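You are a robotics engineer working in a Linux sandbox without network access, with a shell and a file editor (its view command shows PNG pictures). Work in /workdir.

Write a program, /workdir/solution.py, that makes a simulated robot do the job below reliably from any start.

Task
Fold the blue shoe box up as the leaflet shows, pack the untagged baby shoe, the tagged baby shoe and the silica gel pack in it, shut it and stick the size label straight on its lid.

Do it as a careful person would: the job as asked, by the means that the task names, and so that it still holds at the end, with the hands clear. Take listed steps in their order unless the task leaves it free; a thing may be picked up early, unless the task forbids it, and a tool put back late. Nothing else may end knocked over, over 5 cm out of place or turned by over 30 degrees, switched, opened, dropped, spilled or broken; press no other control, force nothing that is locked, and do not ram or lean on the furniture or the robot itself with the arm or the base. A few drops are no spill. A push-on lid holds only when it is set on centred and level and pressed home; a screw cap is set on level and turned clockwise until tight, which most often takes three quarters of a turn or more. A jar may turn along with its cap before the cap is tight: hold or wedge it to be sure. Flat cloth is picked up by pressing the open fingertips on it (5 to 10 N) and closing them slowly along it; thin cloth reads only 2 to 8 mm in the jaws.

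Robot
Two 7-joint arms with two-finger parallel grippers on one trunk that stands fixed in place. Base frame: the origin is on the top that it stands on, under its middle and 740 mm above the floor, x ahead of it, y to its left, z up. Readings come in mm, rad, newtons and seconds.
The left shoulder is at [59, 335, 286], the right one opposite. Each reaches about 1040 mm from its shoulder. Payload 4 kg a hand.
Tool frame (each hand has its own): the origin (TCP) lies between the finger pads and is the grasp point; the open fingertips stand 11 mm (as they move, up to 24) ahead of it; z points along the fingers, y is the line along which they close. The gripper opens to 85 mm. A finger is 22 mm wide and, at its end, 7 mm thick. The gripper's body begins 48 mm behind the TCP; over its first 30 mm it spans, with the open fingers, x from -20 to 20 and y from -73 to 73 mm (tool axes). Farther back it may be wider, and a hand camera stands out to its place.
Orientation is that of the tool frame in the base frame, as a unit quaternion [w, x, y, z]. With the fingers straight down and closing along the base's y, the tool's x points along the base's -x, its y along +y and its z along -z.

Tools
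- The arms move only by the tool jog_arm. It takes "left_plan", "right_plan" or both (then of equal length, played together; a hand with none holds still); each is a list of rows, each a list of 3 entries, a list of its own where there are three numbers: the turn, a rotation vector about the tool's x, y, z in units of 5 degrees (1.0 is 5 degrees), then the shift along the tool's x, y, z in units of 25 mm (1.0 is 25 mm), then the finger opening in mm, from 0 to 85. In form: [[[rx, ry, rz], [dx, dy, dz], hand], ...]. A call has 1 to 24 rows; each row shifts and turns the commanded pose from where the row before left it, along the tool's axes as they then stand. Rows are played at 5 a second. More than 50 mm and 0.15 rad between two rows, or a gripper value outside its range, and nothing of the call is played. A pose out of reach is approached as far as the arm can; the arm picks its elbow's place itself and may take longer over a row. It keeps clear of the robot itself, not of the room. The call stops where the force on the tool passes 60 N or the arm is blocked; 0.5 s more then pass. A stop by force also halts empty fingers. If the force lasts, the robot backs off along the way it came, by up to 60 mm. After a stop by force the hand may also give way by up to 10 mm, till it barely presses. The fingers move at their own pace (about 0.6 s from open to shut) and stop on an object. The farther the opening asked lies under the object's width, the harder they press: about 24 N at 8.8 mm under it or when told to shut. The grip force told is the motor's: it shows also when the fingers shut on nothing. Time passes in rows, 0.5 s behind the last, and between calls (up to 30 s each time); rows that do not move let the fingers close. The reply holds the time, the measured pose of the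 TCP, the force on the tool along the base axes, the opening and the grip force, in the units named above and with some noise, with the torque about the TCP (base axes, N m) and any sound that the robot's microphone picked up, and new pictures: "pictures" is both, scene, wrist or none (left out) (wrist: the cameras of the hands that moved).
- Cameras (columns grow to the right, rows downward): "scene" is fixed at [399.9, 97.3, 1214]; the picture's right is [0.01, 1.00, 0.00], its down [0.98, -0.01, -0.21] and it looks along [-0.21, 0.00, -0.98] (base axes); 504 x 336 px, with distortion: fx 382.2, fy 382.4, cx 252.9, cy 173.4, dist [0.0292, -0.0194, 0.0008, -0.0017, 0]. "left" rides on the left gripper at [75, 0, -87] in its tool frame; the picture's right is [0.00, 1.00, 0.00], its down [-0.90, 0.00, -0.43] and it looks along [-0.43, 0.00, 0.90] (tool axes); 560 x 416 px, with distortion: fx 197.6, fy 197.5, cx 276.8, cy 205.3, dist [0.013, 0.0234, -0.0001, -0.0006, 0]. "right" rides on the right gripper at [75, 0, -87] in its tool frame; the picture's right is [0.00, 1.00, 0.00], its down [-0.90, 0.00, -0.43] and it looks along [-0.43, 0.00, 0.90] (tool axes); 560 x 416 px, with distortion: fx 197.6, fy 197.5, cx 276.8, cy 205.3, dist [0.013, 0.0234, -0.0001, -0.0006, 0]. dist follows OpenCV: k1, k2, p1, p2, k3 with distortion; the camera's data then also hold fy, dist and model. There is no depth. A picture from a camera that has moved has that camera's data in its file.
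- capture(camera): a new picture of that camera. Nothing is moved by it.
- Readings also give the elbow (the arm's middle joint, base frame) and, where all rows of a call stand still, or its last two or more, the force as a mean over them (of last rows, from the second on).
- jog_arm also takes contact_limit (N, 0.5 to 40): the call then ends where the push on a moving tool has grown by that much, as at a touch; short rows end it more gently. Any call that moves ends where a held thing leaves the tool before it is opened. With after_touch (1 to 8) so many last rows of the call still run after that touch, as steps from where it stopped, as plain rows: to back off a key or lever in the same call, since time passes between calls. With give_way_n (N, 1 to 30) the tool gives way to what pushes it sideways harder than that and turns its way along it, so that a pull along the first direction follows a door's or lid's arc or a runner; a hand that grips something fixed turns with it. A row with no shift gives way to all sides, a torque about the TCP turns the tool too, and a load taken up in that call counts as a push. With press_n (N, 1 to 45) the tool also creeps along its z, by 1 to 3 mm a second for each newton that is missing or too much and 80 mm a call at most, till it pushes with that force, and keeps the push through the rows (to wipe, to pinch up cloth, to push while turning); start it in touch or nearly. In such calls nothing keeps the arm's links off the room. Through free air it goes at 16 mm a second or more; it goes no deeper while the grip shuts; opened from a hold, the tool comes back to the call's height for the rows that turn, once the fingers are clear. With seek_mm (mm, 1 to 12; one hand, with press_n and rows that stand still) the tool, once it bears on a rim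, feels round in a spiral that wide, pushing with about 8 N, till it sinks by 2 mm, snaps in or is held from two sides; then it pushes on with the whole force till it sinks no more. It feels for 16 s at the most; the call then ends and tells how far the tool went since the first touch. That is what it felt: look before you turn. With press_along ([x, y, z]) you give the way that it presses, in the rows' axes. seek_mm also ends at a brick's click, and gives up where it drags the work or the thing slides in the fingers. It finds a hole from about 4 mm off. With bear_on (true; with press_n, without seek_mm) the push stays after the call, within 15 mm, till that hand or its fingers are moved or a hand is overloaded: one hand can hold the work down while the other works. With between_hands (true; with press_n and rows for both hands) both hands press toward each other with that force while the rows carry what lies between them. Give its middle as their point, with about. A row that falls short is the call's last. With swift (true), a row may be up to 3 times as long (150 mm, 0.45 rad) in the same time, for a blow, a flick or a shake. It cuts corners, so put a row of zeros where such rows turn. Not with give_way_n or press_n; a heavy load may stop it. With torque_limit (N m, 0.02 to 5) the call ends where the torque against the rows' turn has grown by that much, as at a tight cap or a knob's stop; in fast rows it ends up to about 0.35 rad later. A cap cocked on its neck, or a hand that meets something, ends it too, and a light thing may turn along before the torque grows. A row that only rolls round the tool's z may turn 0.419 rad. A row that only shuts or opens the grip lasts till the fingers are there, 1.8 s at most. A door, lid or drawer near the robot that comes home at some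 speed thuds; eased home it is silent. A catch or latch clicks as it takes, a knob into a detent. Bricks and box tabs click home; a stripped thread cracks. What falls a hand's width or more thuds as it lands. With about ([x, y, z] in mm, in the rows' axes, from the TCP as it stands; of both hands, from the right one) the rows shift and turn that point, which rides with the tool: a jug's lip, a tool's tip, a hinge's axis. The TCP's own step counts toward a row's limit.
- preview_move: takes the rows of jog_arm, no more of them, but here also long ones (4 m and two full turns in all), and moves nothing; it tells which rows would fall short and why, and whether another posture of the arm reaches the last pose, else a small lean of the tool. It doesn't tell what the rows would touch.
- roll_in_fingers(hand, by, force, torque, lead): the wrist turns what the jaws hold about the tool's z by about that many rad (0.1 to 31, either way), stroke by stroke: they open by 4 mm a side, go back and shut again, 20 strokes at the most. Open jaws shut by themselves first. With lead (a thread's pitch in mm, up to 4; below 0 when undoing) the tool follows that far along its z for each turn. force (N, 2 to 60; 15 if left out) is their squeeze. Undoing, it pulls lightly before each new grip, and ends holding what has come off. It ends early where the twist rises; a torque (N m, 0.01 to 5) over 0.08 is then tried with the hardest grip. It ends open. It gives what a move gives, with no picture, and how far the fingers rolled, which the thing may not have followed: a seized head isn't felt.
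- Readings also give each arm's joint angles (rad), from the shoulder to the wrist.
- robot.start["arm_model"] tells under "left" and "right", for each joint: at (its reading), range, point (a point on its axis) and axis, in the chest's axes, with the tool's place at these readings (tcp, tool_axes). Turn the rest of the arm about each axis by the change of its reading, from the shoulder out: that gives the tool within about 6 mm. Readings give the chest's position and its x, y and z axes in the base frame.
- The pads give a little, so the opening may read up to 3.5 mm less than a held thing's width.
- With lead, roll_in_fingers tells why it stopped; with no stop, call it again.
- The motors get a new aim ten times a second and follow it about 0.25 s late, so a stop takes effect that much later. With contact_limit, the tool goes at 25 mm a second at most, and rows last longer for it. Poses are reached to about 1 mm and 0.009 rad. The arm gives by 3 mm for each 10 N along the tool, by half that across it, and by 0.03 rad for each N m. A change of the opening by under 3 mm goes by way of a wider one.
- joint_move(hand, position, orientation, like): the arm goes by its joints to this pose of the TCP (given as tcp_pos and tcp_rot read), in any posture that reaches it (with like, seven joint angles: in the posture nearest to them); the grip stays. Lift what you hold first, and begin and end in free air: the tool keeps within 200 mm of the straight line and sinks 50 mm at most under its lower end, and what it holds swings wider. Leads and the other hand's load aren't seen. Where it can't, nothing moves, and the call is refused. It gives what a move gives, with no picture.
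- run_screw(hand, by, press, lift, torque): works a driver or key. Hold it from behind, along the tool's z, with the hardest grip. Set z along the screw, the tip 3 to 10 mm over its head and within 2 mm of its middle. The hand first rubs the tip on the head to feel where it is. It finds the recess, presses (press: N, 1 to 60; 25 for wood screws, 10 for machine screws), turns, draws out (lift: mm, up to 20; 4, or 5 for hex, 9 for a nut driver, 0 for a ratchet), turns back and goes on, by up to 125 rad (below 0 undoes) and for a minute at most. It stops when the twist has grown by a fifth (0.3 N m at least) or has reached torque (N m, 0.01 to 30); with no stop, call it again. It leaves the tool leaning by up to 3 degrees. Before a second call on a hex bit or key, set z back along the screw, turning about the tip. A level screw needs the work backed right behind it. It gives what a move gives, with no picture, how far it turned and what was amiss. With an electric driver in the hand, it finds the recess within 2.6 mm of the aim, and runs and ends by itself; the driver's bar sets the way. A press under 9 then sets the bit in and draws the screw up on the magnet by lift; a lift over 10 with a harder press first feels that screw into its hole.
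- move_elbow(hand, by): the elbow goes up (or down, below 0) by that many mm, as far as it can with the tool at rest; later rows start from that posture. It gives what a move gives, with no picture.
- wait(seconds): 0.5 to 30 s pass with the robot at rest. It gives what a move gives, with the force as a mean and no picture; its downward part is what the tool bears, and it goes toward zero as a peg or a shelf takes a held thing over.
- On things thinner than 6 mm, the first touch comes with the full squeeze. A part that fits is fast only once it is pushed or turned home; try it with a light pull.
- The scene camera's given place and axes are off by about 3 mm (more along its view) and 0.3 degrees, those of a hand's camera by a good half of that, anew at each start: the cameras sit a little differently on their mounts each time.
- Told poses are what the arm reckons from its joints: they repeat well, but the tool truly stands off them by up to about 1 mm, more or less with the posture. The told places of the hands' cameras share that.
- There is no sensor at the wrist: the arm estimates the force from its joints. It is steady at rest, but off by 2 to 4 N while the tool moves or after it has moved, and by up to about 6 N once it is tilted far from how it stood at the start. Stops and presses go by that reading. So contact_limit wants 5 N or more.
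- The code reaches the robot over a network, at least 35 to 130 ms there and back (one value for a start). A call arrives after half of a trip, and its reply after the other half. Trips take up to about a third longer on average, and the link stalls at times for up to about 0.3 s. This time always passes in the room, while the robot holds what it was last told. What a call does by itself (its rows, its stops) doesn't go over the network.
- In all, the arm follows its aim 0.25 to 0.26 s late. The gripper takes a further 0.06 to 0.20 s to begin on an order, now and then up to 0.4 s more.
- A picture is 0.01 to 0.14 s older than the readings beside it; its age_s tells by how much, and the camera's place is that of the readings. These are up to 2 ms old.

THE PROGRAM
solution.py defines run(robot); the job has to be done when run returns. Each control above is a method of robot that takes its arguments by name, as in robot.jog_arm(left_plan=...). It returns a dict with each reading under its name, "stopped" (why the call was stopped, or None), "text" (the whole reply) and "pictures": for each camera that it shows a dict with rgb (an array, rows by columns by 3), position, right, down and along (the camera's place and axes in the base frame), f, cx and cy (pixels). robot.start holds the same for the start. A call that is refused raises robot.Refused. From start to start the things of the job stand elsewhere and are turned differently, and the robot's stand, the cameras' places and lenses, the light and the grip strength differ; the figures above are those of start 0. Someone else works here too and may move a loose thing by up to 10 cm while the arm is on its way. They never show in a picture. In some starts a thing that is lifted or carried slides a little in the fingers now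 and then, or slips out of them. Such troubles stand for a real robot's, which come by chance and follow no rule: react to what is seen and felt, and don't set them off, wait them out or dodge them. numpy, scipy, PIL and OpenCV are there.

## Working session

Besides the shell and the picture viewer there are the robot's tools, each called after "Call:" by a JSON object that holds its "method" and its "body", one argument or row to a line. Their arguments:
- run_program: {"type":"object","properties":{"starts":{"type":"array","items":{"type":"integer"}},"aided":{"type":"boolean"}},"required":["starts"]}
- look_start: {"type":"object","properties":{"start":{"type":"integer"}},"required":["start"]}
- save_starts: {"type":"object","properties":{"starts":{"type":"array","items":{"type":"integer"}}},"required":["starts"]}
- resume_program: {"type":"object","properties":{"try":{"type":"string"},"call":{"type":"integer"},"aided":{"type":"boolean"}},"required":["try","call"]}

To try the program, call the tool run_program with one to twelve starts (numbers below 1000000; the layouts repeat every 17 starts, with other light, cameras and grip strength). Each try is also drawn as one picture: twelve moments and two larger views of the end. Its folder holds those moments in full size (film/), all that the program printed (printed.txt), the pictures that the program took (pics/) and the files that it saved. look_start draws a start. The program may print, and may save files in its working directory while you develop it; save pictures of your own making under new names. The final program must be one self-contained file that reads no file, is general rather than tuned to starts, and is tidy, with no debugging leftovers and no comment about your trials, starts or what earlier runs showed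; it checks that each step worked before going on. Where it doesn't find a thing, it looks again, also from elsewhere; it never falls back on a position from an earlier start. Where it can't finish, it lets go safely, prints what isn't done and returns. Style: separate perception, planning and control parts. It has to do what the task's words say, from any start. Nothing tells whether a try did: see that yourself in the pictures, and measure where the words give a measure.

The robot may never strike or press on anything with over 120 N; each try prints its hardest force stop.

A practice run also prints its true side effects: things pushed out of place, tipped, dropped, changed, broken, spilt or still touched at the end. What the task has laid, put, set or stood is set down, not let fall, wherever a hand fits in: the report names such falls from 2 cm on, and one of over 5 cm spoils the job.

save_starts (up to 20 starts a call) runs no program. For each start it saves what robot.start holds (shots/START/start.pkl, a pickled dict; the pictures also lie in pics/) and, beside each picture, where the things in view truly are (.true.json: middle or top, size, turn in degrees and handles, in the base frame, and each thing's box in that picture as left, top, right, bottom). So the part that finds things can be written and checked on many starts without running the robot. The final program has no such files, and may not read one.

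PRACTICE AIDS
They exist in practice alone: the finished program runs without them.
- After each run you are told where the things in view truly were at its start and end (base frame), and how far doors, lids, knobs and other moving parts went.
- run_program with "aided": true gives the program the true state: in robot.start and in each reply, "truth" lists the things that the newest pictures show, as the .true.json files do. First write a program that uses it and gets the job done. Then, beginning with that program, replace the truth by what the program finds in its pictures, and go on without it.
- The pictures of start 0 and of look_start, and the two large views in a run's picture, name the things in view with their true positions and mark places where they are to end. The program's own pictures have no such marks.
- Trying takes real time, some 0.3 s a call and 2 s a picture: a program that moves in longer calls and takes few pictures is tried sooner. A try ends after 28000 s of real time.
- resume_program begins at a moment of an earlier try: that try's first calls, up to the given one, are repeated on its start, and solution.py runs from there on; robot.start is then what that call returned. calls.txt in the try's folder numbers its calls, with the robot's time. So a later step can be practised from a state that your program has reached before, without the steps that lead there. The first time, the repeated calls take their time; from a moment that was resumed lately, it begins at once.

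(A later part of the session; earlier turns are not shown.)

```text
truly, at the start (base frame, mm): blue shoe box middle [263.0, -201.0, 2.0], turned 63.0 degrees; untagged baby shoe middle [236.0, -665.0, 31.0], turned -163.0 degrees; blue shoe box inside top [260.0, -199.0, 3.0], turned 63.0 degrees; tagged baby shoe middle [0.0, -484.0, 31.0], turned 23.0 degrees; silica gel pack middle [215.0, -531.0, 13.0], turned 6.0 degrees; size label middle [215.0, 152.0, 75.0], turned 64.0 degrees; blue shoe box right front ear middle [416.0, -126.0, 2.0], turned to -0.0 degrees (shut 90.0, open 0.0); blue shoe box right inner wall middle [365.0, 2.0, 2.0], turned to 0.0 degrees (shut 90.0, open 0.0); blue shoe box right wall top middle [347.0, -34.0, 2.0], turned to 0.0 degrees (shut 90.0, open 0.0); blue shoe box right outer wall middle [329.0, -70.0, 2.0], turned to -0.0 degrees (shut 90.0, open 0.0); shoe strap middle [239.0, -672.0, 46.0], turned to -0.0 degrees (shut 0.0, open 110.0); blue shoe box left front ear middle [294.0, -368.0, 2.0], turned to -0.0 degrees (shut 90.0, open 0.0); blue shoe box front wall middle [356.0, -247.0, 2.0], turned to 0.0 degrees (shut 90.0, open 0.0); blue shoe box right back ear middle [232.0, -34.0, 2.0], turned to 0.0 degrees (shut 90.0, open 0.0)
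truly, at the end (base frame, mm): blue shoe box middle [277.0, -130.0, 2.0], turned 100.0 degrees; size label middle [222.0, 150.0, 286.0], turned 64.0 degrees; blue shoe box right wall top middle [260.0, -26.0, 77.0], turned to 84.6 degrees (shut 90.0, open 0.0); label feeder middle [183.0, 168.0, 38.0], turned 64.0 degrees; blue shoe box lid middle [271.0, -131.0, 74.0], turned to 95.8 degrees (shut 90.0, open 0.0); blue shoe box right outer wall middle [259.0, -23.0, 39.0], turned to 89.7 degrees (shut 90.0, open 0.0); blue shoe box right lid wing middle [254.0, -34.0, 46.0], turned to 88.4 degrees (shut 90.0, open 0.0); blue shoe box right inner wall middle [261.0, -29.0, 40.0], turned to 95.6 degrees (shut 90.0, open 0.0); blue shoe box left wall top middle [295.0, -234.0, 77.0], turned to 85.9 degrees (shut 90.0, open 0.0); blue shoe box front wall middle [343.0, -119.0, 39.0], turned to 89.7 degrees (shut 90.0, open 0.0); blue shoe box tuck flap middle [337.0, -120.0, 38.0], turned to 83.5 degrees (shut 90.0, open 0.0); blue shoe box left inner wall middle [294.0, -230.0, 40.0], turned to 94.4 degrees (shut 90.0, open 0.0); blue shoe box back wall middle [209.0, -141.0, 39.0], turned to 86.3 degrees (shut 90.0, open 0.0); blue shoe box left outer wall middle [295.0, -237.0, 39.0], turned to 89.7 degrees (shut 90.0, open 0.0)
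truly, parts that move: blue shoe box right front ear turns from 90 (shut) to 0 (open) degrees: -0 at the start, -45.6 to 96.5 on the way, 89.6 at the end; blue shoe box right inner wall turns from 90 (shut) to 0 (open) degrees: 0 at the start, 0 to 129.1 on the way, 95.6 at the end; blue shoe box right wall top turns from 90 (shut) to 0 (open) degrees: 0 at the start, -1.4 to 86.8 on the way, 84.6 at the end; blue shoe box right outer wall turns from 90 (shut) to 0 (open) degrees: -0 at the start, -0.6 to 90.4 on the way, 89.7 at the end; shoe strap turns from 0 (shut) to 110 (open) degrees: -0 at the start, -0 to -0 on the way, -0 at the end; blue shoe box left front ear turns from 90 (shut) to 0 (open) degrees: -0 at the start, -22.8 to 94.9 on the way, 89.6 at the end; blue shoe box front wall turns from 90 (shut) to 0 (open) degrees: 0 at the start, 0 to 144.9 on the way, 89.7 at the end; blue shoe box right back ear turns from 90 (shut) to 0 (open) degrees: 0 at the start, 0 to 90.3 on the way, 89.6 at the end
stopped in 10 stick the label on Refused('it found no way there; nothing moved')

start 30: the program ran to its end; ended at 561 s after 263 calls; force stops 0; side effects: none; picture: runs/061_start30/film.png
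truly, at the start (base frame, mm): blue shoe box middle [293.0, -202.0, 2.0], turned 106.0 degrees; untagged baby shoe middle [151.0, -710.0, 31.0], turned -5.0 degrees; blue shoe box inside top [289.0, -203.0, 3.0], turned 106.0 degrees; tagged baby shoe middle [346.0, -654.0, 31.0], turned -1.0 degrees; silica gel pack middle [161.0, -519.0, 13.0], turned 80.0 degrees; size label middle [193.0, 122.0, 75.0], turned 87.0 degrees; shoe strap middle [151.0, -703.0, 46.0], turned to -0.0 degrees (shut 0.0, open 110.0); blue shoe box right front ear middle [354.0, -44.0, 2.0], turned to -0.0 degrees (shut 90.0, open 0.0); blue shoe box front wall middle [393.0, -173.0, 2.0], turned to 0.0 degrees (shut 90.0, open 0.0); baby shoe tag middle [346.0, -628.0, 52.0], turned to 0.0 degrees (shut -10.0, open 30.0); shoe strap middle [346.0, -647.0, 46.0], turned to -0.0 degrees (shut 0.0, open 110.0); blue shoe box left front ear middle [429.0, -304.0, 2.0], turned to -0.0 degrees (shut 90.0, open 0.0); blue shoe box right outer wall middle [252.0, -62.0, 2.0], turned to -0.0 degrees (shut 90.0, open 0.0); blue shoe box left lid wing middle [129.0, -380.0, 2.0], turned to 0.0 degrees (shut 90.0, open 0.0); blue shoe box right wall top middle [241.0, -23.0, 2.0], turned to 0.0 degrees (shut 90.0, open 0.0)
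truly, at the end (base frame, mm): blue shoe box middle [224.0, -139.0, 2.0], turned 96.0 degrees; tagged baby shoe middle [262.0, -159.0, 34.0], turned 4.0 degrees; size label middle [193.0, 122.0, 75.0], turned 87.0 degrees; blue shoe box tuck flap middle [308.0, -130.0, 123.0], turned to 21.3 degrees (shut 90.0, open 0.0); blue shoe box right wall top middle [213.0, -34.0, 77.0], turned to 84.1 degrees (shut 90.0, open 0.0); blue shoe box left wall top middle [235.0, -244.0, 77.0], turned to 86.3 degrees (shut 90.0, open 0.0); blue shoe box right lid wing middle [215.0, -42.0, 74.0], turned to 88.8 degrees (shut 90.0, open 0.0); blue shoe box left lid wing middle [235.0, -236.0, 74.0], turned to 88.5 degrees (shut 90.0, open 0.0); blue shoe box lid middle [214.0, -140.0, 100.0], turned to 71.5 degrees (shut 90.0, open 0.0); blue shoe box right outer wall middle [212.0, -31.0, 39.0], turned to 89.6 degrees (shut 90.0, open 0.0); blue shoe box right inner wall middle [213.0, -38.0, 40.0], turned to 95.3 degrees (shut 90.0, open 0.0); blue shoe box left outer wall middle [235.0, -247.0, 39.0], turned to 89.6 degrees (shut 90.0, open 0.0); baby shoe tag middle [260.0, -132.0, 55.0], turned to -0.0 degrees (shut -10.0, open 30.0); shoe strap middle [261.0, -152.0, 49.0], turned to -0.0 degrees (shut 0.0, open 110.0); label feeder middle [156.0, 125.0, 38.0], turned 87.0 degrees; blue shoe box front wall middle [291.0, -132.0, 39.0], turned to 87.8 degrees (shut 90.0, open 0.0)
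truly, parts that move: shoe strap turns from 0 (shut) to 110 (open) degrees: -0 at the start, -0 to -0 on the way, -0 at the end; blue shoe box right front ear turns from 90 (shut) to 0 (open) degrees: -0 at the start, -45.1 to 95.4 on the way, 89.6 at the end; blue shoe box front wall turns from 90 (shut) to 0 (open) degrees: 0 at the start, 0 to 145.5 on the way, 87.8 at the end; baby shoe tag turns from -10 (shut) to 30 (open) degrees: 0 at the start, 0 to 0 on the way, -0 at the end; shoe strap turns from 0 (shut) to 110 (open) degrees: -0 at the start, -0 to -0 on the way, -0 at the end; blue shoe box left front ear turns from 90 (shut) to 0 (open) degrees: -0 at the start, -24.7 to 97 on the way, 89.6 at the end; blue shoe box right outer wall turns from 90 (shut) to 0 (open) degrees: -0 at the start, -0.3 to 90.4 on the way, 89.6 at the end; blue shoe box left lid wing turns from 90 (shut) to 0 (open) degrees: 0 at the start, -1.9 to 92.9 on the way, 88.5 at the end
stopped in 9 shut the box Trouble('the lid did not stay folded')

start 34: the program ran to its end; ended at 687 s after 320 calls; force stops 0; side effects: none; picture: runs/061_start34/film.png
truly, at the start (base frame, mm): blue shoe box middle [227.0, 219.0, 2.0], turned 84.0 degrees; untagged baby shoe middle [237.0, -278.0, 31.0], turned -35.0 degrees; blue shoe box inside top [223.0, 219.0, 3.0], turned 84.0 degrees; tagged baby shoe middle [230.0, -121.0, 31.0], turned 86.0 degrees; silica gel pack middle [94.0, -75.0, 13.0], turned 128.0 degrees; size label middle [261.0, 594.0, 75.0], turned 76.0 degrees; blue shoe box left front ear middle [316.0, 74.0, 2.0], turned to -0.0 degrees (shut 90.0, open 0.0); shoe strap middle [223.0, -121.0, 46.0], turned to -0.0 degrees (shut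 0.0, open 110.0); baby shoe tag middle [204.0, -120.0, 52.0], turned to -0.0 degrees (shut -10.0, open 30.0); blue shoe box left outer wall middle [213.0, 74.0, 2.0], turned to -0.0 degrees (shut 90.0, open 0.0); blue shoe box left wall top middle [209.0, 33.0, 2.0], turned to 0.0 degrees (shut 90.0, open 0.0); blue shoe box left inner wall middle [205.0, -7.0, 2.0], turned to 0.0 degrees (shut 90.0, open 0.0); blue shoe box front wall middle [330.0, 209.0, 2.0], turned to 0.0 degrees (shut 90.0, open 0.0); blue shoe box right front ear middle [343.0, 343.0, 2.0], turned to -0.0 degrees (shut 90.0, open 0.0); blue shoe box right inner wall middle [249.0, 445.0, 2.0], turned to 0.0 degrees (shut 90.0, open 0.0); blue shoe box right wall top middle [245.0, 405.0, 2.0], turned to 0.0 degrees (shut 90.0, open 0.0)
truly, at the end (base frame, mm): size label middle [290.0, 140.0, 76.0], turned 79.0 degrees; label feeder middle [225.0, 603.0, 38.0], turned 76.0 degrees; blue shoe box right wall top middle [303.0, 227.0, 77.0], turned to 86.0 degrees (shut 90.0, open 0.0); blue shoe box right outer wall middle [303.0, 230.0, 39.0], turned to 89.7 degrees (shut 90.0, open 0.0); blue shoe box right lid wing middle [296.0, 220.0, 46.0], turned to 88.3 degrees (shut 90.0, open 0.0); blue shoe box right inner wall middle [302.0, 223.0, 40.0], turned to 94.3 degrees (shut 90.0, open 0.0)
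truly, parts that move: blue shoe box left front ear turns from 90 (shut) to 0 (open) degrees: -0 at the start, -25.3 to 94.9 on the way, 89.6 at the end; shoe strap turns from 0 (shut) to 110 (open) degrees: -0 at the start, -0 to -0 on the way, -0 at the end; baby shoe tag turns from -10 (shut) to 30 (open) degrees: -0 at the start, -0 to -0 on the way, 0 at the end; blue shoe box left outer wall turns from 90 (shut) to 0 (open) degrees: -0 at the start, -0.6 to 90.4 on the way, 89.7 at the end; blue shoe box left wall top turns from 90 (shut) to 0 (open) degrees: 0 at the start, -0.9 to 85 on the way, 83.7 at the end; blue shoe box left inner wall turns from 90 (shut) to 0 (open) degrees: 0 at the start, 0 to 130 on the way, 95.9 at the end; blue shoe box front wall turns from 90 (shut) to 0 (open) degrees: 0 at the start, 0 to 145.8 on the way, 88.7 at the end; blue shoe box right front ear turns from 90 (shut) to 0 (open) degrees: -0 at the start, -25.3 to 96.2 on the way, 89.6 at the end
end

start 43: the program ran to its end; ended at 299 s after 121 calls; force stops 0; side effects: shoebox left side is still touched; shoebox left inner is still touched; shoebox right front ear is still touched; picture: runs/061_start43/film.png
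truly, at the start (base frame, mm): blue shoe box middle [326.0, -256.0, 2.0], turned 93.0 degrees; untagged baby shoe middle [289.0, -712.0, 31.0], turned -173.0 degrees; blue shoe box inside top [322.0, -256.0, 3.0], turned 93.0 degrees; tagged baby shoe middle [156.0, -555.0, 31.0], turned -108.0 degrees; silica gel pack middle [8.0, -506.0, 13.0], turned 41.0 degrees; size label middle [186.0, 102.0, 75.0], turned 57.0 degrees; blue shoe box right front ear middle [421.0, -115.0, 2.0], turned to -0.0 degrees (shut 90.0, open 0.0); shoe strap middle [290.0, -719.0, 46.0], turned to -0.0 degrees (shut 0.0, open 110.0); baby shoe tag middle [181.0, -563.0, 52.0], turned to 0.0 degrees (shut -10.0, open 30.0); shoe strap middle [163.0, -557.0, 46.0], turned to -0.0 degrees (shut 0.0, open 110.0); blue shoe box front wall middle [430.0, -250.0, 2.0], turned to 0.0 degrees (shut 90.0, open 0.0); blue shoe box right outer wall middle [318.0, -110.0, 2.0], turned to -0.0 degrees (shut 90.0, open 0.0); blue shoe box right wall top middle [315.0, -69.0, 2.0], turned to 0.0 degrees (shut 90.0, open 0.0); blue shoe box right inner wall middle [313.0, -29.0, 2.0], turned to 0.0 degrees (shut 90.0, open 0.0); masking tape middle [-270.0, -750.0, 13.0], turned 90.0 degrees; blue shoe box left front ear middle [437.0, -385.0, 2.0], turned to -0.0 degrees (shut 90.0, open 0.0)
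truly, at the end (base frame, mm): blue shoe box middle [422.0, -149.0, 76.0], turned 102.0 degrees; untagged baby shoe middle [289.0, -712.0, 31.0], turned -173.0 degrees; tagged baby shoe middle [156.0, -555.0, 31.0], turned -108.0 degrees; size label middle [186.0, 102.0, 75.0], turned 57.0 degrees; blue shoe box left outer wall middle [431.0, -241.0, 145.0], turned to 89.4 degrees (shut 90.0, open 0.0); blue shoe box left inner wall middle [425.0, -223.0, 146.0], turned to 108.7 degrees (shut 90.0, open 0.0); blue shoe box left front ear middle [467.0, -225.0, 156.0], turned to 89.5 degrees (shut 90.0, open 0.0); blue shoe box left wall top middle [417.0, -229.0, 181.0], turned to 52.0 degrees (shut 90.0, open 0.0); blue shoe box right front ear middle [455.0, 6.0, 84.0], turned to -10.5 degrees (shut 90.0, open 0.0); blue shoe box left back ear middle [391.0, -248.0, 136.0], turned to 89.5 degrees (shut 90.0, open 0.0); blue shoe box right outer wall middle [392.0, -13.0, 33.0], turned to 6.9 degrees (shut 90.0, open 0.0); blue shoe box right wall top middle [383.0, 26.0, 25.0], turned to 3.3 degrees (shut 90.0, open 0.0); blue shoe box right back ear middle [340.0, -38.0, 59.0], turned to 48.7 degrees (shut 90.0, open 0.0); blue shoe box right inner wall middle [372.0, 64.0, 21.0], turned to 2.9 degrees (shut 90.0, open 0.0); blue shoe box front wall middle [476.0, -120.0, 128.0], turned to 83.3 degrees (shut 90.0, open 0.0); blue shoe box back wall middle [343.0, -160.0, 92.0], turned to 81.9 degrees (shut 90.0, open 0.0)
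truly, parts that move: blue shoe box right front ear turns from 90 (shut) to 0 (open) degrees: -0 at the start, -22.4 to 0.1 on the way, -10.5 at the end; shoe strap turns from 0 (shut) to 110 (open) degrees: -0 at the start, -0 to -0 on the way, -0 at the end; baby shoe tag turns from -10 (shut) to 30 (open) degrees: 0 at the start, 0 to 0 on the way, 0 at the end; shoe strap turns from 0 (shut) to 110 (open) degrees: -0 at the start, -0 to -0 on the way, -0 at the end; blue shoe box front wall turns from 90 (shut) to 0 (open) degrees: 0 at the start, 0 to 144.7 on the way, 83.3 at the end; blue shoe box right outer wall turns from 90 (shut) to 0 (open) degrees: -0 at the start, -0.9 to 6.9 on the way, 6.9 at the end; blue shoe box right wall top turns from 90 (shut) to 0 (open) degrees: 0 at the start, 0 to 3.3 on the way, 3.3 at the end; blue shoe box right inner wall turns from 90 (shut) to 0 (open) degrees: 0 at the start, 0 to 2.9 on the way, 2.9 at the end
stopped in 3 fold the first side wall Trouble('the tabs of a side wall did not click home')

start 49: the program ran to its end; ended at 606 s after 278 calls; force stops 0; side effects: box label is still touched; picture: runs/061_start49/film.png
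truly, at the start (base frame, mm): blue shoe box middle [338.0, -176.0, 2.0], turned 88.0 degrees; untagged baby shoe middle [293.0, -594.0, 31.0], turned 19.0 degrees; blue shoe box inside top [334.0, -176.0, 3.0], turned 88.0 degrees; tagged baby shoe middle [67.0, -599.0, 31.0], turned 65.0 degrees; silica gel pack middle [204.0, -498.0, 13.0], turned -139.0 degrees; size label middle [139.0, 118.0, 75.0], turned 81.0 degrees; shoe strap middle [291.0, -588.0, 46.0], turned to -0.0 degrees (shut 0.0, open 110.0); blue shoe box left inner wall middle [328.0, -403.0, 2.0], turned to 0.0 degrees (shut 90.0, open 0.0); blue shoe box left wall top middle [330.0, -363.0, 2.0], turned to 0.0 degrees (shut 90.0, open 0.0); blue shoe box right front ear middle [446.0, -45.0, 2.0], turned to -0.0 degrees (shut 90.0, open 0.0); blue shoe box left front ear middle [435.0, -315.0, 2.0], turned to -0.0 degrees (shut 90.0, open 0.0); blue shoe box left outer wall middle [332.0, -322.0, 2.0], turned to -0.0 degrees (shut 90.0, open 0.0); blue shoe box front wall middle [442.0, -180.0, 2.0], turned to 0.0 degrees (shut 90.0, open 0.0); blue shoe box right outer wall middle [344.0, -30.0, 2.0], turned to -0.0 degrees (shut 90.0, open 0.0); blue shoe box right wall top middle [346.0, 11.0, 2.0], turned to 0.0 degrees (shut 90.0, open 0.0); blue shoe box left back ear middle [230.0, -307.0, 2.0], turned to 0.0 degrees (shut 90.0, open 0.0)
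truly, at the end (base frame, mm): size label middle [146.0, 118.0, 287.0], turned 82.0 degrees; blue shoe box right wall top middle [257.0, -23.0, 77.0], turned to 83.4 degrees (shut 90.0, open 0.0); label feeder middle [104.0, 124.0, 38.0], turned 82.0 degrees; blue shoe box lid middle [270.0, -128.0, 74.0], turned to 94.7 degrees (shut 90.0, open 0.0); blue shoe box right back ear middle [219.0, -30.0, 39.0], turned to 89.6 degrees (shut 90.0, open 0.0); blue shoe box right lid wing middle [253.0, -32.0, 46.0], turned to 89.1 degrees (shut 90.0, open 0.0); blue shoe box right outer wall middle [256.0, -20.0, 39.0], turned to 89.7 degrees (shut 90.0, open 0.0); blue shoe box right inner wall middle [258.0, -27.0, 40.0], turned to 96.1 degrees (shut 90.0, open 0.0); blue shoe box left wall top middle [293.0, -231.0, 77.0], turned to 86.3 degrees (shut 90.0, open 0.0); blue shoe box back wall middle [207.0, -139.0, 39.0], turned to 87.1 degrees (shut 90.0, open 0.0); blue shoe box tuck flap middle [335.0, -117.0, 38.0], turned to 84.7 degrees (shut 90.0, open 0.0); blue shoe box front wall middle [341.0, -116.0, 39.0], turned to 88.9 degrees (shut 90.0, open 0.0); blue shoe box left inner wall middle [292.0, -227.0, 40.0], turned to 94.0 degrees (shut 90.0, open 0.0); blue shoe box left outer wall middle [293.0, -234.0, 39.0], turned to 89.7 degrees (shut 90.0, open 0.0)
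truly, parts that move: shoe strap turns from 0 (shut) to 110 (open) degrees: -0 at the start, -0 to -0 on the way, -0 at the end; blue shoe box left inner wall turns from 90 (shut) to 0 (open) degrees: 0 at the start, -0.1 to 130.4 on the way, 94 at the end; blue shoe box left wall top turns from 90 (shut) to 0 (open) degrees: 0 at the start, -1.2 to 91.7 on the way, 86.3 at the end; blue shoe box right front ear turns from 90 (shut) to 0 (open) degrees: -0 at the start, -45.7 to 96.7 on the way, 89.6 at the end; blue shoe box left front ear turns from 90 (shut) to 0 (open) degrees: -0 at the start, -22.4 to 96.3 on the way, 89.6 at the end; blue shoe box left outer wall turns from 90 (shut) to 0 (open) degrees: -0 at the start, -0 to 90.4 on the way, 89.7 at the end; blue shoe box front wall turns from 90 (shut) to 0 (open) degrees: 0 at the start, 0 to 144.7 on the way, 88.9 at the end; blue shoe box right outer wall turns from 90 (shut) to 0 (open) degrees: -0 at the start, -0.3 to 90.3 on the way, 89.7 at the end
stopped in 10 stick the label on Refused('it found no way there; nothing moved')

start 37: the program ran to its end; ended at 253 s after 100 calls; force stops 0; side effects: none; picture: runs/061_start37/film.png
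truly, at the start (base frame, mm): blue shoe box middle [314.0, -191.0, 2.0], turned 107.0 degrees; untagged baby shoe middle [249.0, -605.0, 31.0], turned 30.0 degrees; blue shoe box inside top [310.0, -193.0, 3.0], turned 107.0 degrees; tagged baby shoe middle [0.0, -446.0, 31.0], turned -98.0 degrees; silica gel pack middle [86.0, -591.0, 13.0], turned -9.0 degrees; size label middle [185.0, 157.0, 75.0], turned 53.0 degrees; shoe strap middle [245.0, -599.0, 46.0], turned to -0.0 degrees (shut 0.0, open 110.0); blue shoe box right front ear middle [373.0, -32.0, 2.0], turned to -0.0 degrees (shut 90.0, open 0.0); blue shoe box front wall middle [413.0, -161.0, 2.0], turned to 0.0 degrees (shut 90.0, open 0.0); baby shoe tag middle [26.0, -449.0, 52.0], turned to 0.0 degrees (shut -10.0, open 30.0); shoe strap middle [7.0, -447.0, 46.0], turned to -0.0 degrees (shut 0.0, open 110.0); blue shoe box left front ear middle [452.0, -290.0, 2.0], turned to -0.0 degrees (shut 90.0, open 0.0); blue shoe box right outer wall middle [271.0, -52.0, 2.0], turned to -0.0 degrees (shut 90.0, open 0.0); blue shoe box right inner wall middle [248.0, 26.0, 2.0], turned to 0.0 degrees (shut 90.0, open 0.0); blue shoe box left lid wing middle [153.0, -372.0, 2.0], turned to 0.0 degrees (shut 90.0, open 0.0)
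truly, at the end (base frame, mm): blue shoe box middle [464.0, -171.0, 78.0], turned 85.0 degrees; untagged baby shoe middle [249.0, -605.0, 31.0], turned 30.0 degrees; tagged baby shoe middle [0.0, -446.0, 31.0], turned -98.0 degrees; silica gel pack middle [86.0, -591.0, 13.0], turned -9.0 degrees; size label middle [185.0, 157.0, 75.0], turned 53.0 degrees; blue shoe box left wall top middle [395.0, -267.0, 144.0], turned to 18.2 degrees (shut 90.0, open 0.0); blue shoe box left inner wall middle [405.0, -233.0, 134.0], turned to 92.4 degrees (shut 90.0, open 0.0); blue shoe box left front ear middle [451.0, -266.0, 148.0], turned to 89.2 degrees (shut 90.0, open 0.0); blue shoe box left outer wall middle [427.0, -273.0, 119.0], turned to 87.1 degrees (shut 90.0, open 0.0); blue shoe box right front ear middle [494.0, -27.0, 134.0], turned to -5.5 degrees (shut 90.0, open 0.0); blue shoe box left back ear middle [392.0, -271.0, 85.0], turned to 88.6 degrees (shut 90.0, open 0.0); blue shoe box right back ear middle [408.0, -45.0, 42.0], turned to 48.0 degrees (shut 90.0, open 0.0); blue shoe box right wall top middle [475.0, 14.0, 52.0], turned to 1.9 degrees (shut 90.0, open 0.0); blue shoe box right outer wall middle [474.0, -27.0, 57.0], turned to 4.3 degrees (shut 90.0, open 0.0); blue shoe box right inner wall middle [474.0, 54.0, 50.0], turned to 1.9 degrees (shut 90.0, open 0.0); blue shoe box front wall middle [480.0, -160.0, 154.0], turned to 86.0 degrees (shut 90.0, open 0.0)
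truly, parts that move: shoe strap turns from 0 (shut) to 110 (open) degrees: -0 at the start, -0 to -0 on the way, -0 at the end; blue shoe box right front ear turns from 90 (shut) to 0 (open) degrees: -0 at the start, -19.1 to 0.1 on the way, -5.5 at the end; blue shoe box front wall turns from 90 (shut) to 0 (open) degrees: 0 at the start, 0 to 143.5 on the way, 86 at the end; baby shoe tag turns from -10 (shut) to 30 (open) degrees: 0 at the start, 0 to 0 on the way, 0 at the end; shoe strap turns from 0 (shut) to 110 (open) degrees: -0 at the start, -0 to -0 on the way, -0 at the end; blue shoe box left front ear turns from 90 (shut) to 0 (open) degrees: -0 at the start, -19.1 to 99 on the way, 89.2 at the end; blue shoe box right outer wall turns from 90 (shut) to 0 (open) degrees: -0 at the start, -0 to 4.4 on the way, 4.3 at the end; blue shoe box right inner wall turns from 90 (shut) to 0 (open) degrees: 0 at the start, 0 to 2 on the way, 1.9 at the end
stopped in 3 fold the first side wall Trouble('the inner wall jammed')
```

```bash
cd /workdir; ls; ls runs | tail -15; wc -l p/*
```

```text
build.py
dev
ed.py
geo.py
lay.py
mk.py
mock.py
mounts.pkl
mtest.py
p
pics
ptest.py
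rp.py
runs
shots
show.sh
solution.py
src
start0
t1.py
t2.py
t3.py
tables.pkl
tools.py
top.py
v
060_start29
060_start30
060_start32
061_start19
061_start22
061_start23
061_start24
061_start25
061_start27
061_start28
061_start30
061_start34
061_start37
061_start43
061_start49
   315 p/a_geometry.py
   296 p/b1_views.py
   162 p/b2_things.py
   140 p/c1_room.py
   260 p/c2_scripts.py
   130 p/c3_places.py
   211 p/c4_handling.py
   115 p/d1_arms.py
   197 p/d2_cell.py
    55 p/d3_crew.py
   381 p/e_job.py
  2262 total
```

```bash
cd /workdir; cat p/e_job.py
```

```text
# ======================================================================================
# The job
# ======================================================================================

def with_retries(step, cell, *arguments, free=HANDS, tries=3):
    """Do a step; when it goes wrong, take the free hands back and begin it again."""
    for left in reversed(range(tries)):
        try:
            return step(cell, *arguments)
        except Trouble:
            if not left:
                raise
            cell.let_go(free)


def expect_fold(angles, crease, least, what):
    if angles[crease] < least:
        raise Trouble(f'{what} did not stay folded')


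def push_blank(cell, path):
    """Press on the flat blank with both hands and slide them along the path. The blank follows most of the way."""
    arms, presses = cell.arms, pushers([cell.box] + path, cell.room())
    cell.travel({hand: cell.box.way(press['start'][0]) for hand, press in presses.items()})
    arms.move(cell.box, {hand: press['press'] for hand, press in presses.items()})
    arms.move(BASE, {hand: [frame.way(press['press'][-1]) for frame in path] + [path[-1].way(way) for way in press['leave']]
                     for hand, press in presses.items()})
    cell.box = cell.box.toward(path[-1], 0.75)
    cell.look_at_box(slack=20)


def place_blank(cell):
    """Slide the flat blank to where both arms can fold it. Tells which side is to be folded first."""
    stretch, path = choose_place([first_stretch(side) for side in (1, -1)], cell.box, {}, cell.room())
    goal = path[-1] if path else cell.box
    for _ in range(12):
        if cell.box.distance(goal) < 10:
            return stretch.side
        push_blank(cell, slide_path(cell.box, goal, box_cloud([{}]), cell.room())[1][:6])
    raise Trouble('the flat box could not be slid into reach')


def fold_front_wall(cell, side):
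    crew = Crew(cell, side, front_wall_script())
    crew.approach(crew.script.edge.above(), crew.script.hold['start'][0])
    angles = cell.look_at_box({'front': range(0, 91, 10)})
    crew.hold('press')
    if angles['front'] < 15:
        crew.lift_edge()
    cell.look_at_box({'front': range(0, 91, 10)})
    crew.work('fold')
    cell.arms.wait(12)
    crew.work('leave')
    crew.hold('leave')
    expect_fold(cell.look_at_box({'front': range(30, 111, 10)}), 'front', 72, 'the front wall')


def fold_back_wall(cell, side):
    """Raise the back wall by its ear on this side, and keep hold of the ear."""
    crew, ear = Crew(cell, side, back_wall_script()), ('back ear', side)
    crew.approach(crew.script.edge.above(), crew.script.hold['start'][0])
    angles = cell.look_at_box({ear: range(0, 61, 10)})
    crew.hold('press')
    if angles[ear] < 15:
        crew.lift_edge()
    crew.work('pinch')
    crew.expect_card("the back wall's ear")
    crew.work('raise')
    crew.expect_card("the back wall's ear", limits=(1.8, 12))
    crew.work('bear')
    crew.hold('leave')
    cell.folds.update({'back': 88, ear: 55})


def fold_ears(cell, side):
    front, back = ('front ear', side), ('back ear', side)
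    crew = Crew(cell, side, ears_script(back_ear_out=cell.folds.get(back, 0) < 40))
    crew.approach(crew.script.work['start'][0])
    cell.look_at_box()
    crew.work('back')
    cell.folds[back] = 85
    cell.look_at_box({back: range(0, 121, 10)})
    for low in (16, 24, 12):
        crew.move(ears_script(False, low).work['front'])
        cell.folds[front] = 55
        if cell.look_at_front_ear(crew.worker, side) > 42:
            break
    crew.work('squeeze', 'leave')
    cell.folds[front] = 80
    crew.approach(side_wall_script().edge.above())
    cell.look_at_front_ear(crew.worker, side, {back: range(0, 121, 10)})
    for ear in (front, back):
        expect_fold(cell.folds, ear, 55, 'an ear')


def raise_side_wall(cell, side):
    crew, outer, inner = Crew(cell, side, side_wall_script()), ('outer', side), ('inner', side)
    crew.approach(crew.script.edge.above())
    crew.lift_edge()
    crew.work('pinch')
    crew.expect_card('the side panel')
    crew.work('raise', 'let go')
    cell.folds.update({outer: 50, ('top', side): 30, inner: 30})
    expect_fold(cell.look_at_box({outer: range(0, 91, 10), inner: range(0, 91, 10)}), outer, 25, 'the side panel')


def latch_side_wall(cell, side):
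    """Roll the inner wall in over the ears and press the wall down until its tabs click into the floor."""
    crew, arms = Crew(cell, side, side_wall_script()), cell.arms
    clicks = arms.clicks

    def press(width, depth):
        try:
            crew.move(latch_press(width, depth))
        except Blocked:
            crew.move(latch_press(width, depth)[-1:])

    for runs in (('tip in', 'straddle', 'roll'), ('flatten',)):
        crew.work(*runs)
        if norm(arms.force(crew.worker)) > 28:
            raise Trouble('the inner wall jammed')
    press(13.5, 16)
    for count, width in enumerate((9, 9, 8.2, 9.7, 8.6, 10.3, 7.6) * 2):
        if arms.clicks > clicks:
            press(10.5, 12.5)
            cell.folds.update(side_folded(side))
            return
        if count in (4, 8) and cell.folds.get(('outer', -side), 0) < 45:
            crew.tip_holder(6)
        press(width, max(11, 13 - count))
    raise Trouble('the tabs of a side wall did not click home')


def fold_side(cell, side):
    worker = [hand_on(cell.box, side)]
    for step in (fold_ears, raise_side_wall):
        with_retries(step, cell, side, free=worker)
    latch_side_wall(cell, side)


def slide_box(cell, side, stretches):
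    """Slide the box by the finished wall that the hand on this side holds. Tells the stretch chosen."""
    stretch, path = choose_place(stretches, cell.box, cell.folds, cell.room())
    if path:
        hand, held = hand_on(cell.box, side), on_side(side, wall_grip(58, 0, 0))
        cell.travel({other(hand): lookout(other(hand), PARKED)})
        cell.arms.move(BASE, {hand: [frame.way(held) for frame in path]})
        cell.box = path[-1]
    return stretch


def change_hold(cell, side):
    """The hand that folded this side takes the wall, and the other hand lets go of its ear."""
    crew, ear = Crew(cell, -side, back_wall_script()), ('back ear', -side)
    wall_hand = Crew(cell, side, None)
    wall_hand.move([wall_grip(40, 14, rows=2), wall_grip(58, 14, 0, rows=2), wall_grip(58, 0, 0, rows=3)])
    wall_hand.expect_card('the side wall', limits=(7.5, 12))
    crew.work('leave')
    cell.folds.update({**WALLS_UP, ear: 55})
    cell.look_at_box({ear: range(20, 91, 10)})
    slide_box(cell, side, [second_stretch(-side)])
    wall_hand.move([wall_grip(55, 0, 0, rows=2)])


def finish_folding(cell, side):
    """The hands let go of the box after the one on this side has slid it. Tells which side shuts the lid."""
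    cell.folds.update(OPEN_BOX)
    crew = Crew(cell, side, None)
    Crew(cell, -side, None).move([wall_grip(36, 14, rows=2), wall_grip(60, 14, rows=2), wall_grip(60, 30, rows=2), wall_grip(140, 30)])
    crew.move([wall_grip(58, 0, 0, rows=2)])
    cell.look_at_box()
    stretch = slide_box(cell, side, [last_stretch(each) for each in (1, -1)])
    crew.move([wall_grip(58, 30, 0, rows=3), wall_grip(140, 30, 0)])
    cell.view_box()
    cell.look_at_box()
    return stretch.side


def come_to(cell, name, plan_for):
    """Bring a hand over a thing, as planned for the place where it is then seen to be. Returns the plan."""
    for _ in range(4):
        before = cell.things[name]
        plan = plan_for(before)
        cell.travel_alone(plan.hand, before.way(plan.above()._replace(width=85)))
        if not cell.recognise(name, cell.eyes.view(plan.hand), before):
            cell.search(name)
        if before.distance(cell.things[name]) < 20:
            cell.travel_alone(plan.hand, cell.things[name].way(plan.above()))
            return plan
    raise Trouble(f'the {name} did not keep still')


def pack(cell, name, toes, row):
    arms = cell.arms
    grasp = come_to(cell, name, lambda frame: choose_grasp(name, frame, toes, row, cell.box, cell.around(name)))
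    hand = grasp.hand
    arms.move(cell.things[name], {hand: [grasp.near()]})
    cell.expect_unmoved(name, hand)
    if arms.move(cell.things[name], {hand: [grasp.open.paced(10)]}, touch=12):
        raise Trouble(f'the fingers met something on their way to the {name}')
    arms.move(cell.things[name], {hand: [grasp.shut._replace(rows=4), grasp.shut.shifted((0, 0, 30), step=15)]}, carrying=True)
    expect_held(arms, name, grasp)
    cell.loads[hand] = load_spheres(name, grasp.shut)
    solids = cell.around(name) + TABLE_TOP + arm_solids(other(hand), arms.told[other(hand)])
    arms.play({hand: carry(hand, arms.told[hand], arms.roll(hand), cell.box.way(grasp.over_slot(105)), cell.box, solids,
                           cell.loads[hand])}, carrying=True)
    expect_held(arms, name, grasp)
    cell.look_at_box(cameras=[hand, 'scene'], slack=1)
    arms.move(cell.box, {hand: [grasp.over_slot(88, step=15)]}, carrying=True)
    arms.move(cell.box, {hand: [grasp.over_slot(4, step=12)]}, touch=10, carrying=True)
    level = arms.measured(hand).p[2] - grasp.shut.p[2]
    arms.move(cell.box, {hand: grasp.leave(level)})
    del cell.things[name], cell.loads[hand]
    cell.packed[name] = grasp.slot


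def expect_held(arms, name, grasp):
    width = arms.width(grasp.hand)
    if not (grasp.shut.width + 2 < width < grasp.shut.width + 10 if name == GEL else 4 < width < 14):
        raise Slipped(f'the {name} is not in the fingers')


def fold_flap(cell, side):
    crew = Crew(cell, side, flap_script())
    crew.approach(crew.script.work['start'][0], crew.script.hold['start'][0])
    cell.look_at_box()
    crew.hold('pinch')
    crew.work('pinch')
    crew.expect_card("the lid's flap")
    crew.work('fold', 'leave')
    crew.hold('leave')
    cell.folds['flap'] = 55


def shut_lid(cell, side):
    """Both hands fold the wings and lower the lid; the hand on this side then tucks in the flap."""
    arms, script = cell.arms, wing_script()
    wings = [Crew(cell, each, script) for each in (side, -side)]

    def both(*names):
        arms.move(cell.box, {crew.worker: [on_side(crew.side, way) for name in names for way in script.work[name]] for crew in wings})

    cell.travel({crew.worker: cell.box.way(on_side(crew.side, script.work['start'][0])) for crew in wings})
    cell.look_at_box({'flap': range(0, 91, 10)})
    both('pinch')
    for crew in wings:
        crew.expect_card('a wing of the lid')
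    both('fold', 'lower')
    wings[0].work('leave')
    lid = Crew(cell, side, lid_script())
    lid.work('start', 'take')
    wings[1].work('leave', 'away')
    cell.packed.clear()
    for _ in range(3):
        lid.work('fold', 'lower', 'tuck')
        cell.folds.update({**SHUT_BOX, 'back': 85, 'lid': 73, 'flap': 95})
        if cell.look_at_box({'flap': (45, 55, 65, 75, 95), 'lid': range(63, 89, 5)})['flap'] > 82:
            break
        lid.work('again')
    else:
        raise Trouble("the lid's flap did not go in behind the front wall")
    lid.work('push', 'leave')
    cell.folds.update(SHUT_BOX)
    cell.look_at_box()
    lid.work('press')
    cell.view_box()
    expect_fold(cell.look_at_box({'lid': range(40, 96, 5)}), 'lid', 87, 'the lid')


def peel_label(cell):
    """Take the label by its free edge and pull it off the feeder, gently enough to leave the feeder standing."""
    arms = cell.arms
    hold = come_to(cell, LABEL, lambda frame: choose_label_hold(frame, cell.box, cell.around(LABEL))[0])
    hand, frame = hold.hand, cell.things[LABEL]
    arms.move(frame, {hand: hold.take()[:1]})
    cell.expect_unmoved(LABEL, hand)
    arms.wait(0.5)
    at_rest, z, hardest = arms.force(hand)[2], 92, 0
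    arms.move(frame, {hand: [*hold.take()[1:], hold.peeled(z)]})
    for _ in range(120):
        arms.wait(1)
        pull = at_rest - arms.force(hand)[2]
        hardest = max(hardest, pull)
        if pull < 6.5:
            z += min(6, (8 - pull) / 2)
            arms.move(frame, {hand: [hold.peeled(z)]}, carrying=True)
        if z > 150 or z > 125 and hardest < 3.5:
            break
    if hardest < 3.5 or z <= 150:
        raise Trouble('the label did not come off the feeder')
    arms.move(frame, {hand: [hold.lower_finger(-20, 185)]}, carrying=True)
    cell.loads[hand] = hold.load()
    return hold


def stick_label(cell, taken):
    arms, hand, presser = cell.arms, taken.hand, other(taken.hand)
    _, hold, place = choose_label_hold(cell.things[LABEL], cell.box, cell.around(LABEL), taken)
    for _ in range(3):
        frame = cell.box.frame(place)
        dabbing = choose_dabbing(hold, frame, cell.around())
        cell.travel({hand: frame.way(hold.over_lid()), presser: frame.way(dabbing.above()._replace(width=85))})
        cell.look_at_box(cameras=[presser, 'scene'])
        if frame.distance(cell.box.frame(place)) < 15:
            break
    slip = cell.look_at_label(hand, frame, hold)
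    frame = cell.box.frame(place)
    held = frame.frame(slip.inverse())
    arms.move(held, {hand: [hold.over_lid()._replace(rows=2), *hold.lay()]})
    del cell.loads[hand]
    arms.move(frame, {presser: [dabbing.above()._replace(rows=3), *dabbing.pin()]})
    arms.move(held, {hand: hold.leave()})
    cell.travel({hand: lookout(hand, PARKED)})
    arms.move(frame, {presser: dabbing.dabs()})
    cell.view_box()
    cell.look_at_box()
    found = fit(cell.eyes.views(HANDS), lid_label_model(LID_TOP), cell.box.frame(place), slack=10)
    if found.quality < 0.5 or abs(wrap(found.frame.yaw - frame.yaw)) > 8:
        raise Trouble('the label is not seen to lie straight on the lid')


class Job:
    """The steps in their order."""

    def __init__(self, robot):
        self.robot, self.cell = robot, Cell(robot)
        self.side = self.lid_side = self.toes = self.rows = None

    def steps(self):
        return [('find the things', self.find), ('put the blank in reach', self.place),
                ('fold up the front and back walls', self.long_walls), ('fold the first side wall', self.first_side),
                ('fold the second side wall', self.second_side), ('set the box ready for packing', self.make_ready),
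                *((f'pack the {name}', lambda name=name: self.pack(name)) for name in (UNTAGGED, TAGGED, GEL)),
                ('shut the box', self.shut), ('stick the label on', self.label)]

    def find(self):
        self.cell.survey(self.robot.start['pictures'])

    def place(self):
        self.side = with_retries(place_blank, self.cell)

    def long_walls(self):
        with_retries(fold_front_wall, self.cell, self.side)
        with_retries(fold_back_wall, self.cell, -self.side)

    def first_side(self):
        fold_side(self.cell, self.side)

    def second_side(self):
        change_hold(self.cell, self.side)
        fold_side(self.cell, -self.side)

    def make_ready(self):
        self.lid_side = finish_folding(self.cell, self.side)
        self.toes, self.rows = choose_packing(self.cell.things, self.cell.box, self.cell.around)

    def pack(self, name):
        with_retries(pack, self.cell, name, self.toes, self.rows[name], tries=5)

    def shut(self):
        with_retries(fold_flap, self.cell, -self.lid_side)
        shut_lid(self.cell, self.lid_side)

    def label(self):
        stick_label(self.cell, with_retries(peel_label, self.cell))
        self.cell.travel({hand: lookout(hand, PARKED) for hand in HANDS})


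def run(robot):
    job = Job(robot)
    steps = job.steps()
    for number, (_, step) in enumerate(steps):
        try:
            step()
        except (Trouble, robot.Refused) as trouble:
            job.cell.let_go()
            print(f'Stopped: {trouble}. Not done: {"; ".join(name for name, _ in steps[number:])}.')
            return
    print('The box is folded, packed, shut and labelled.')
```

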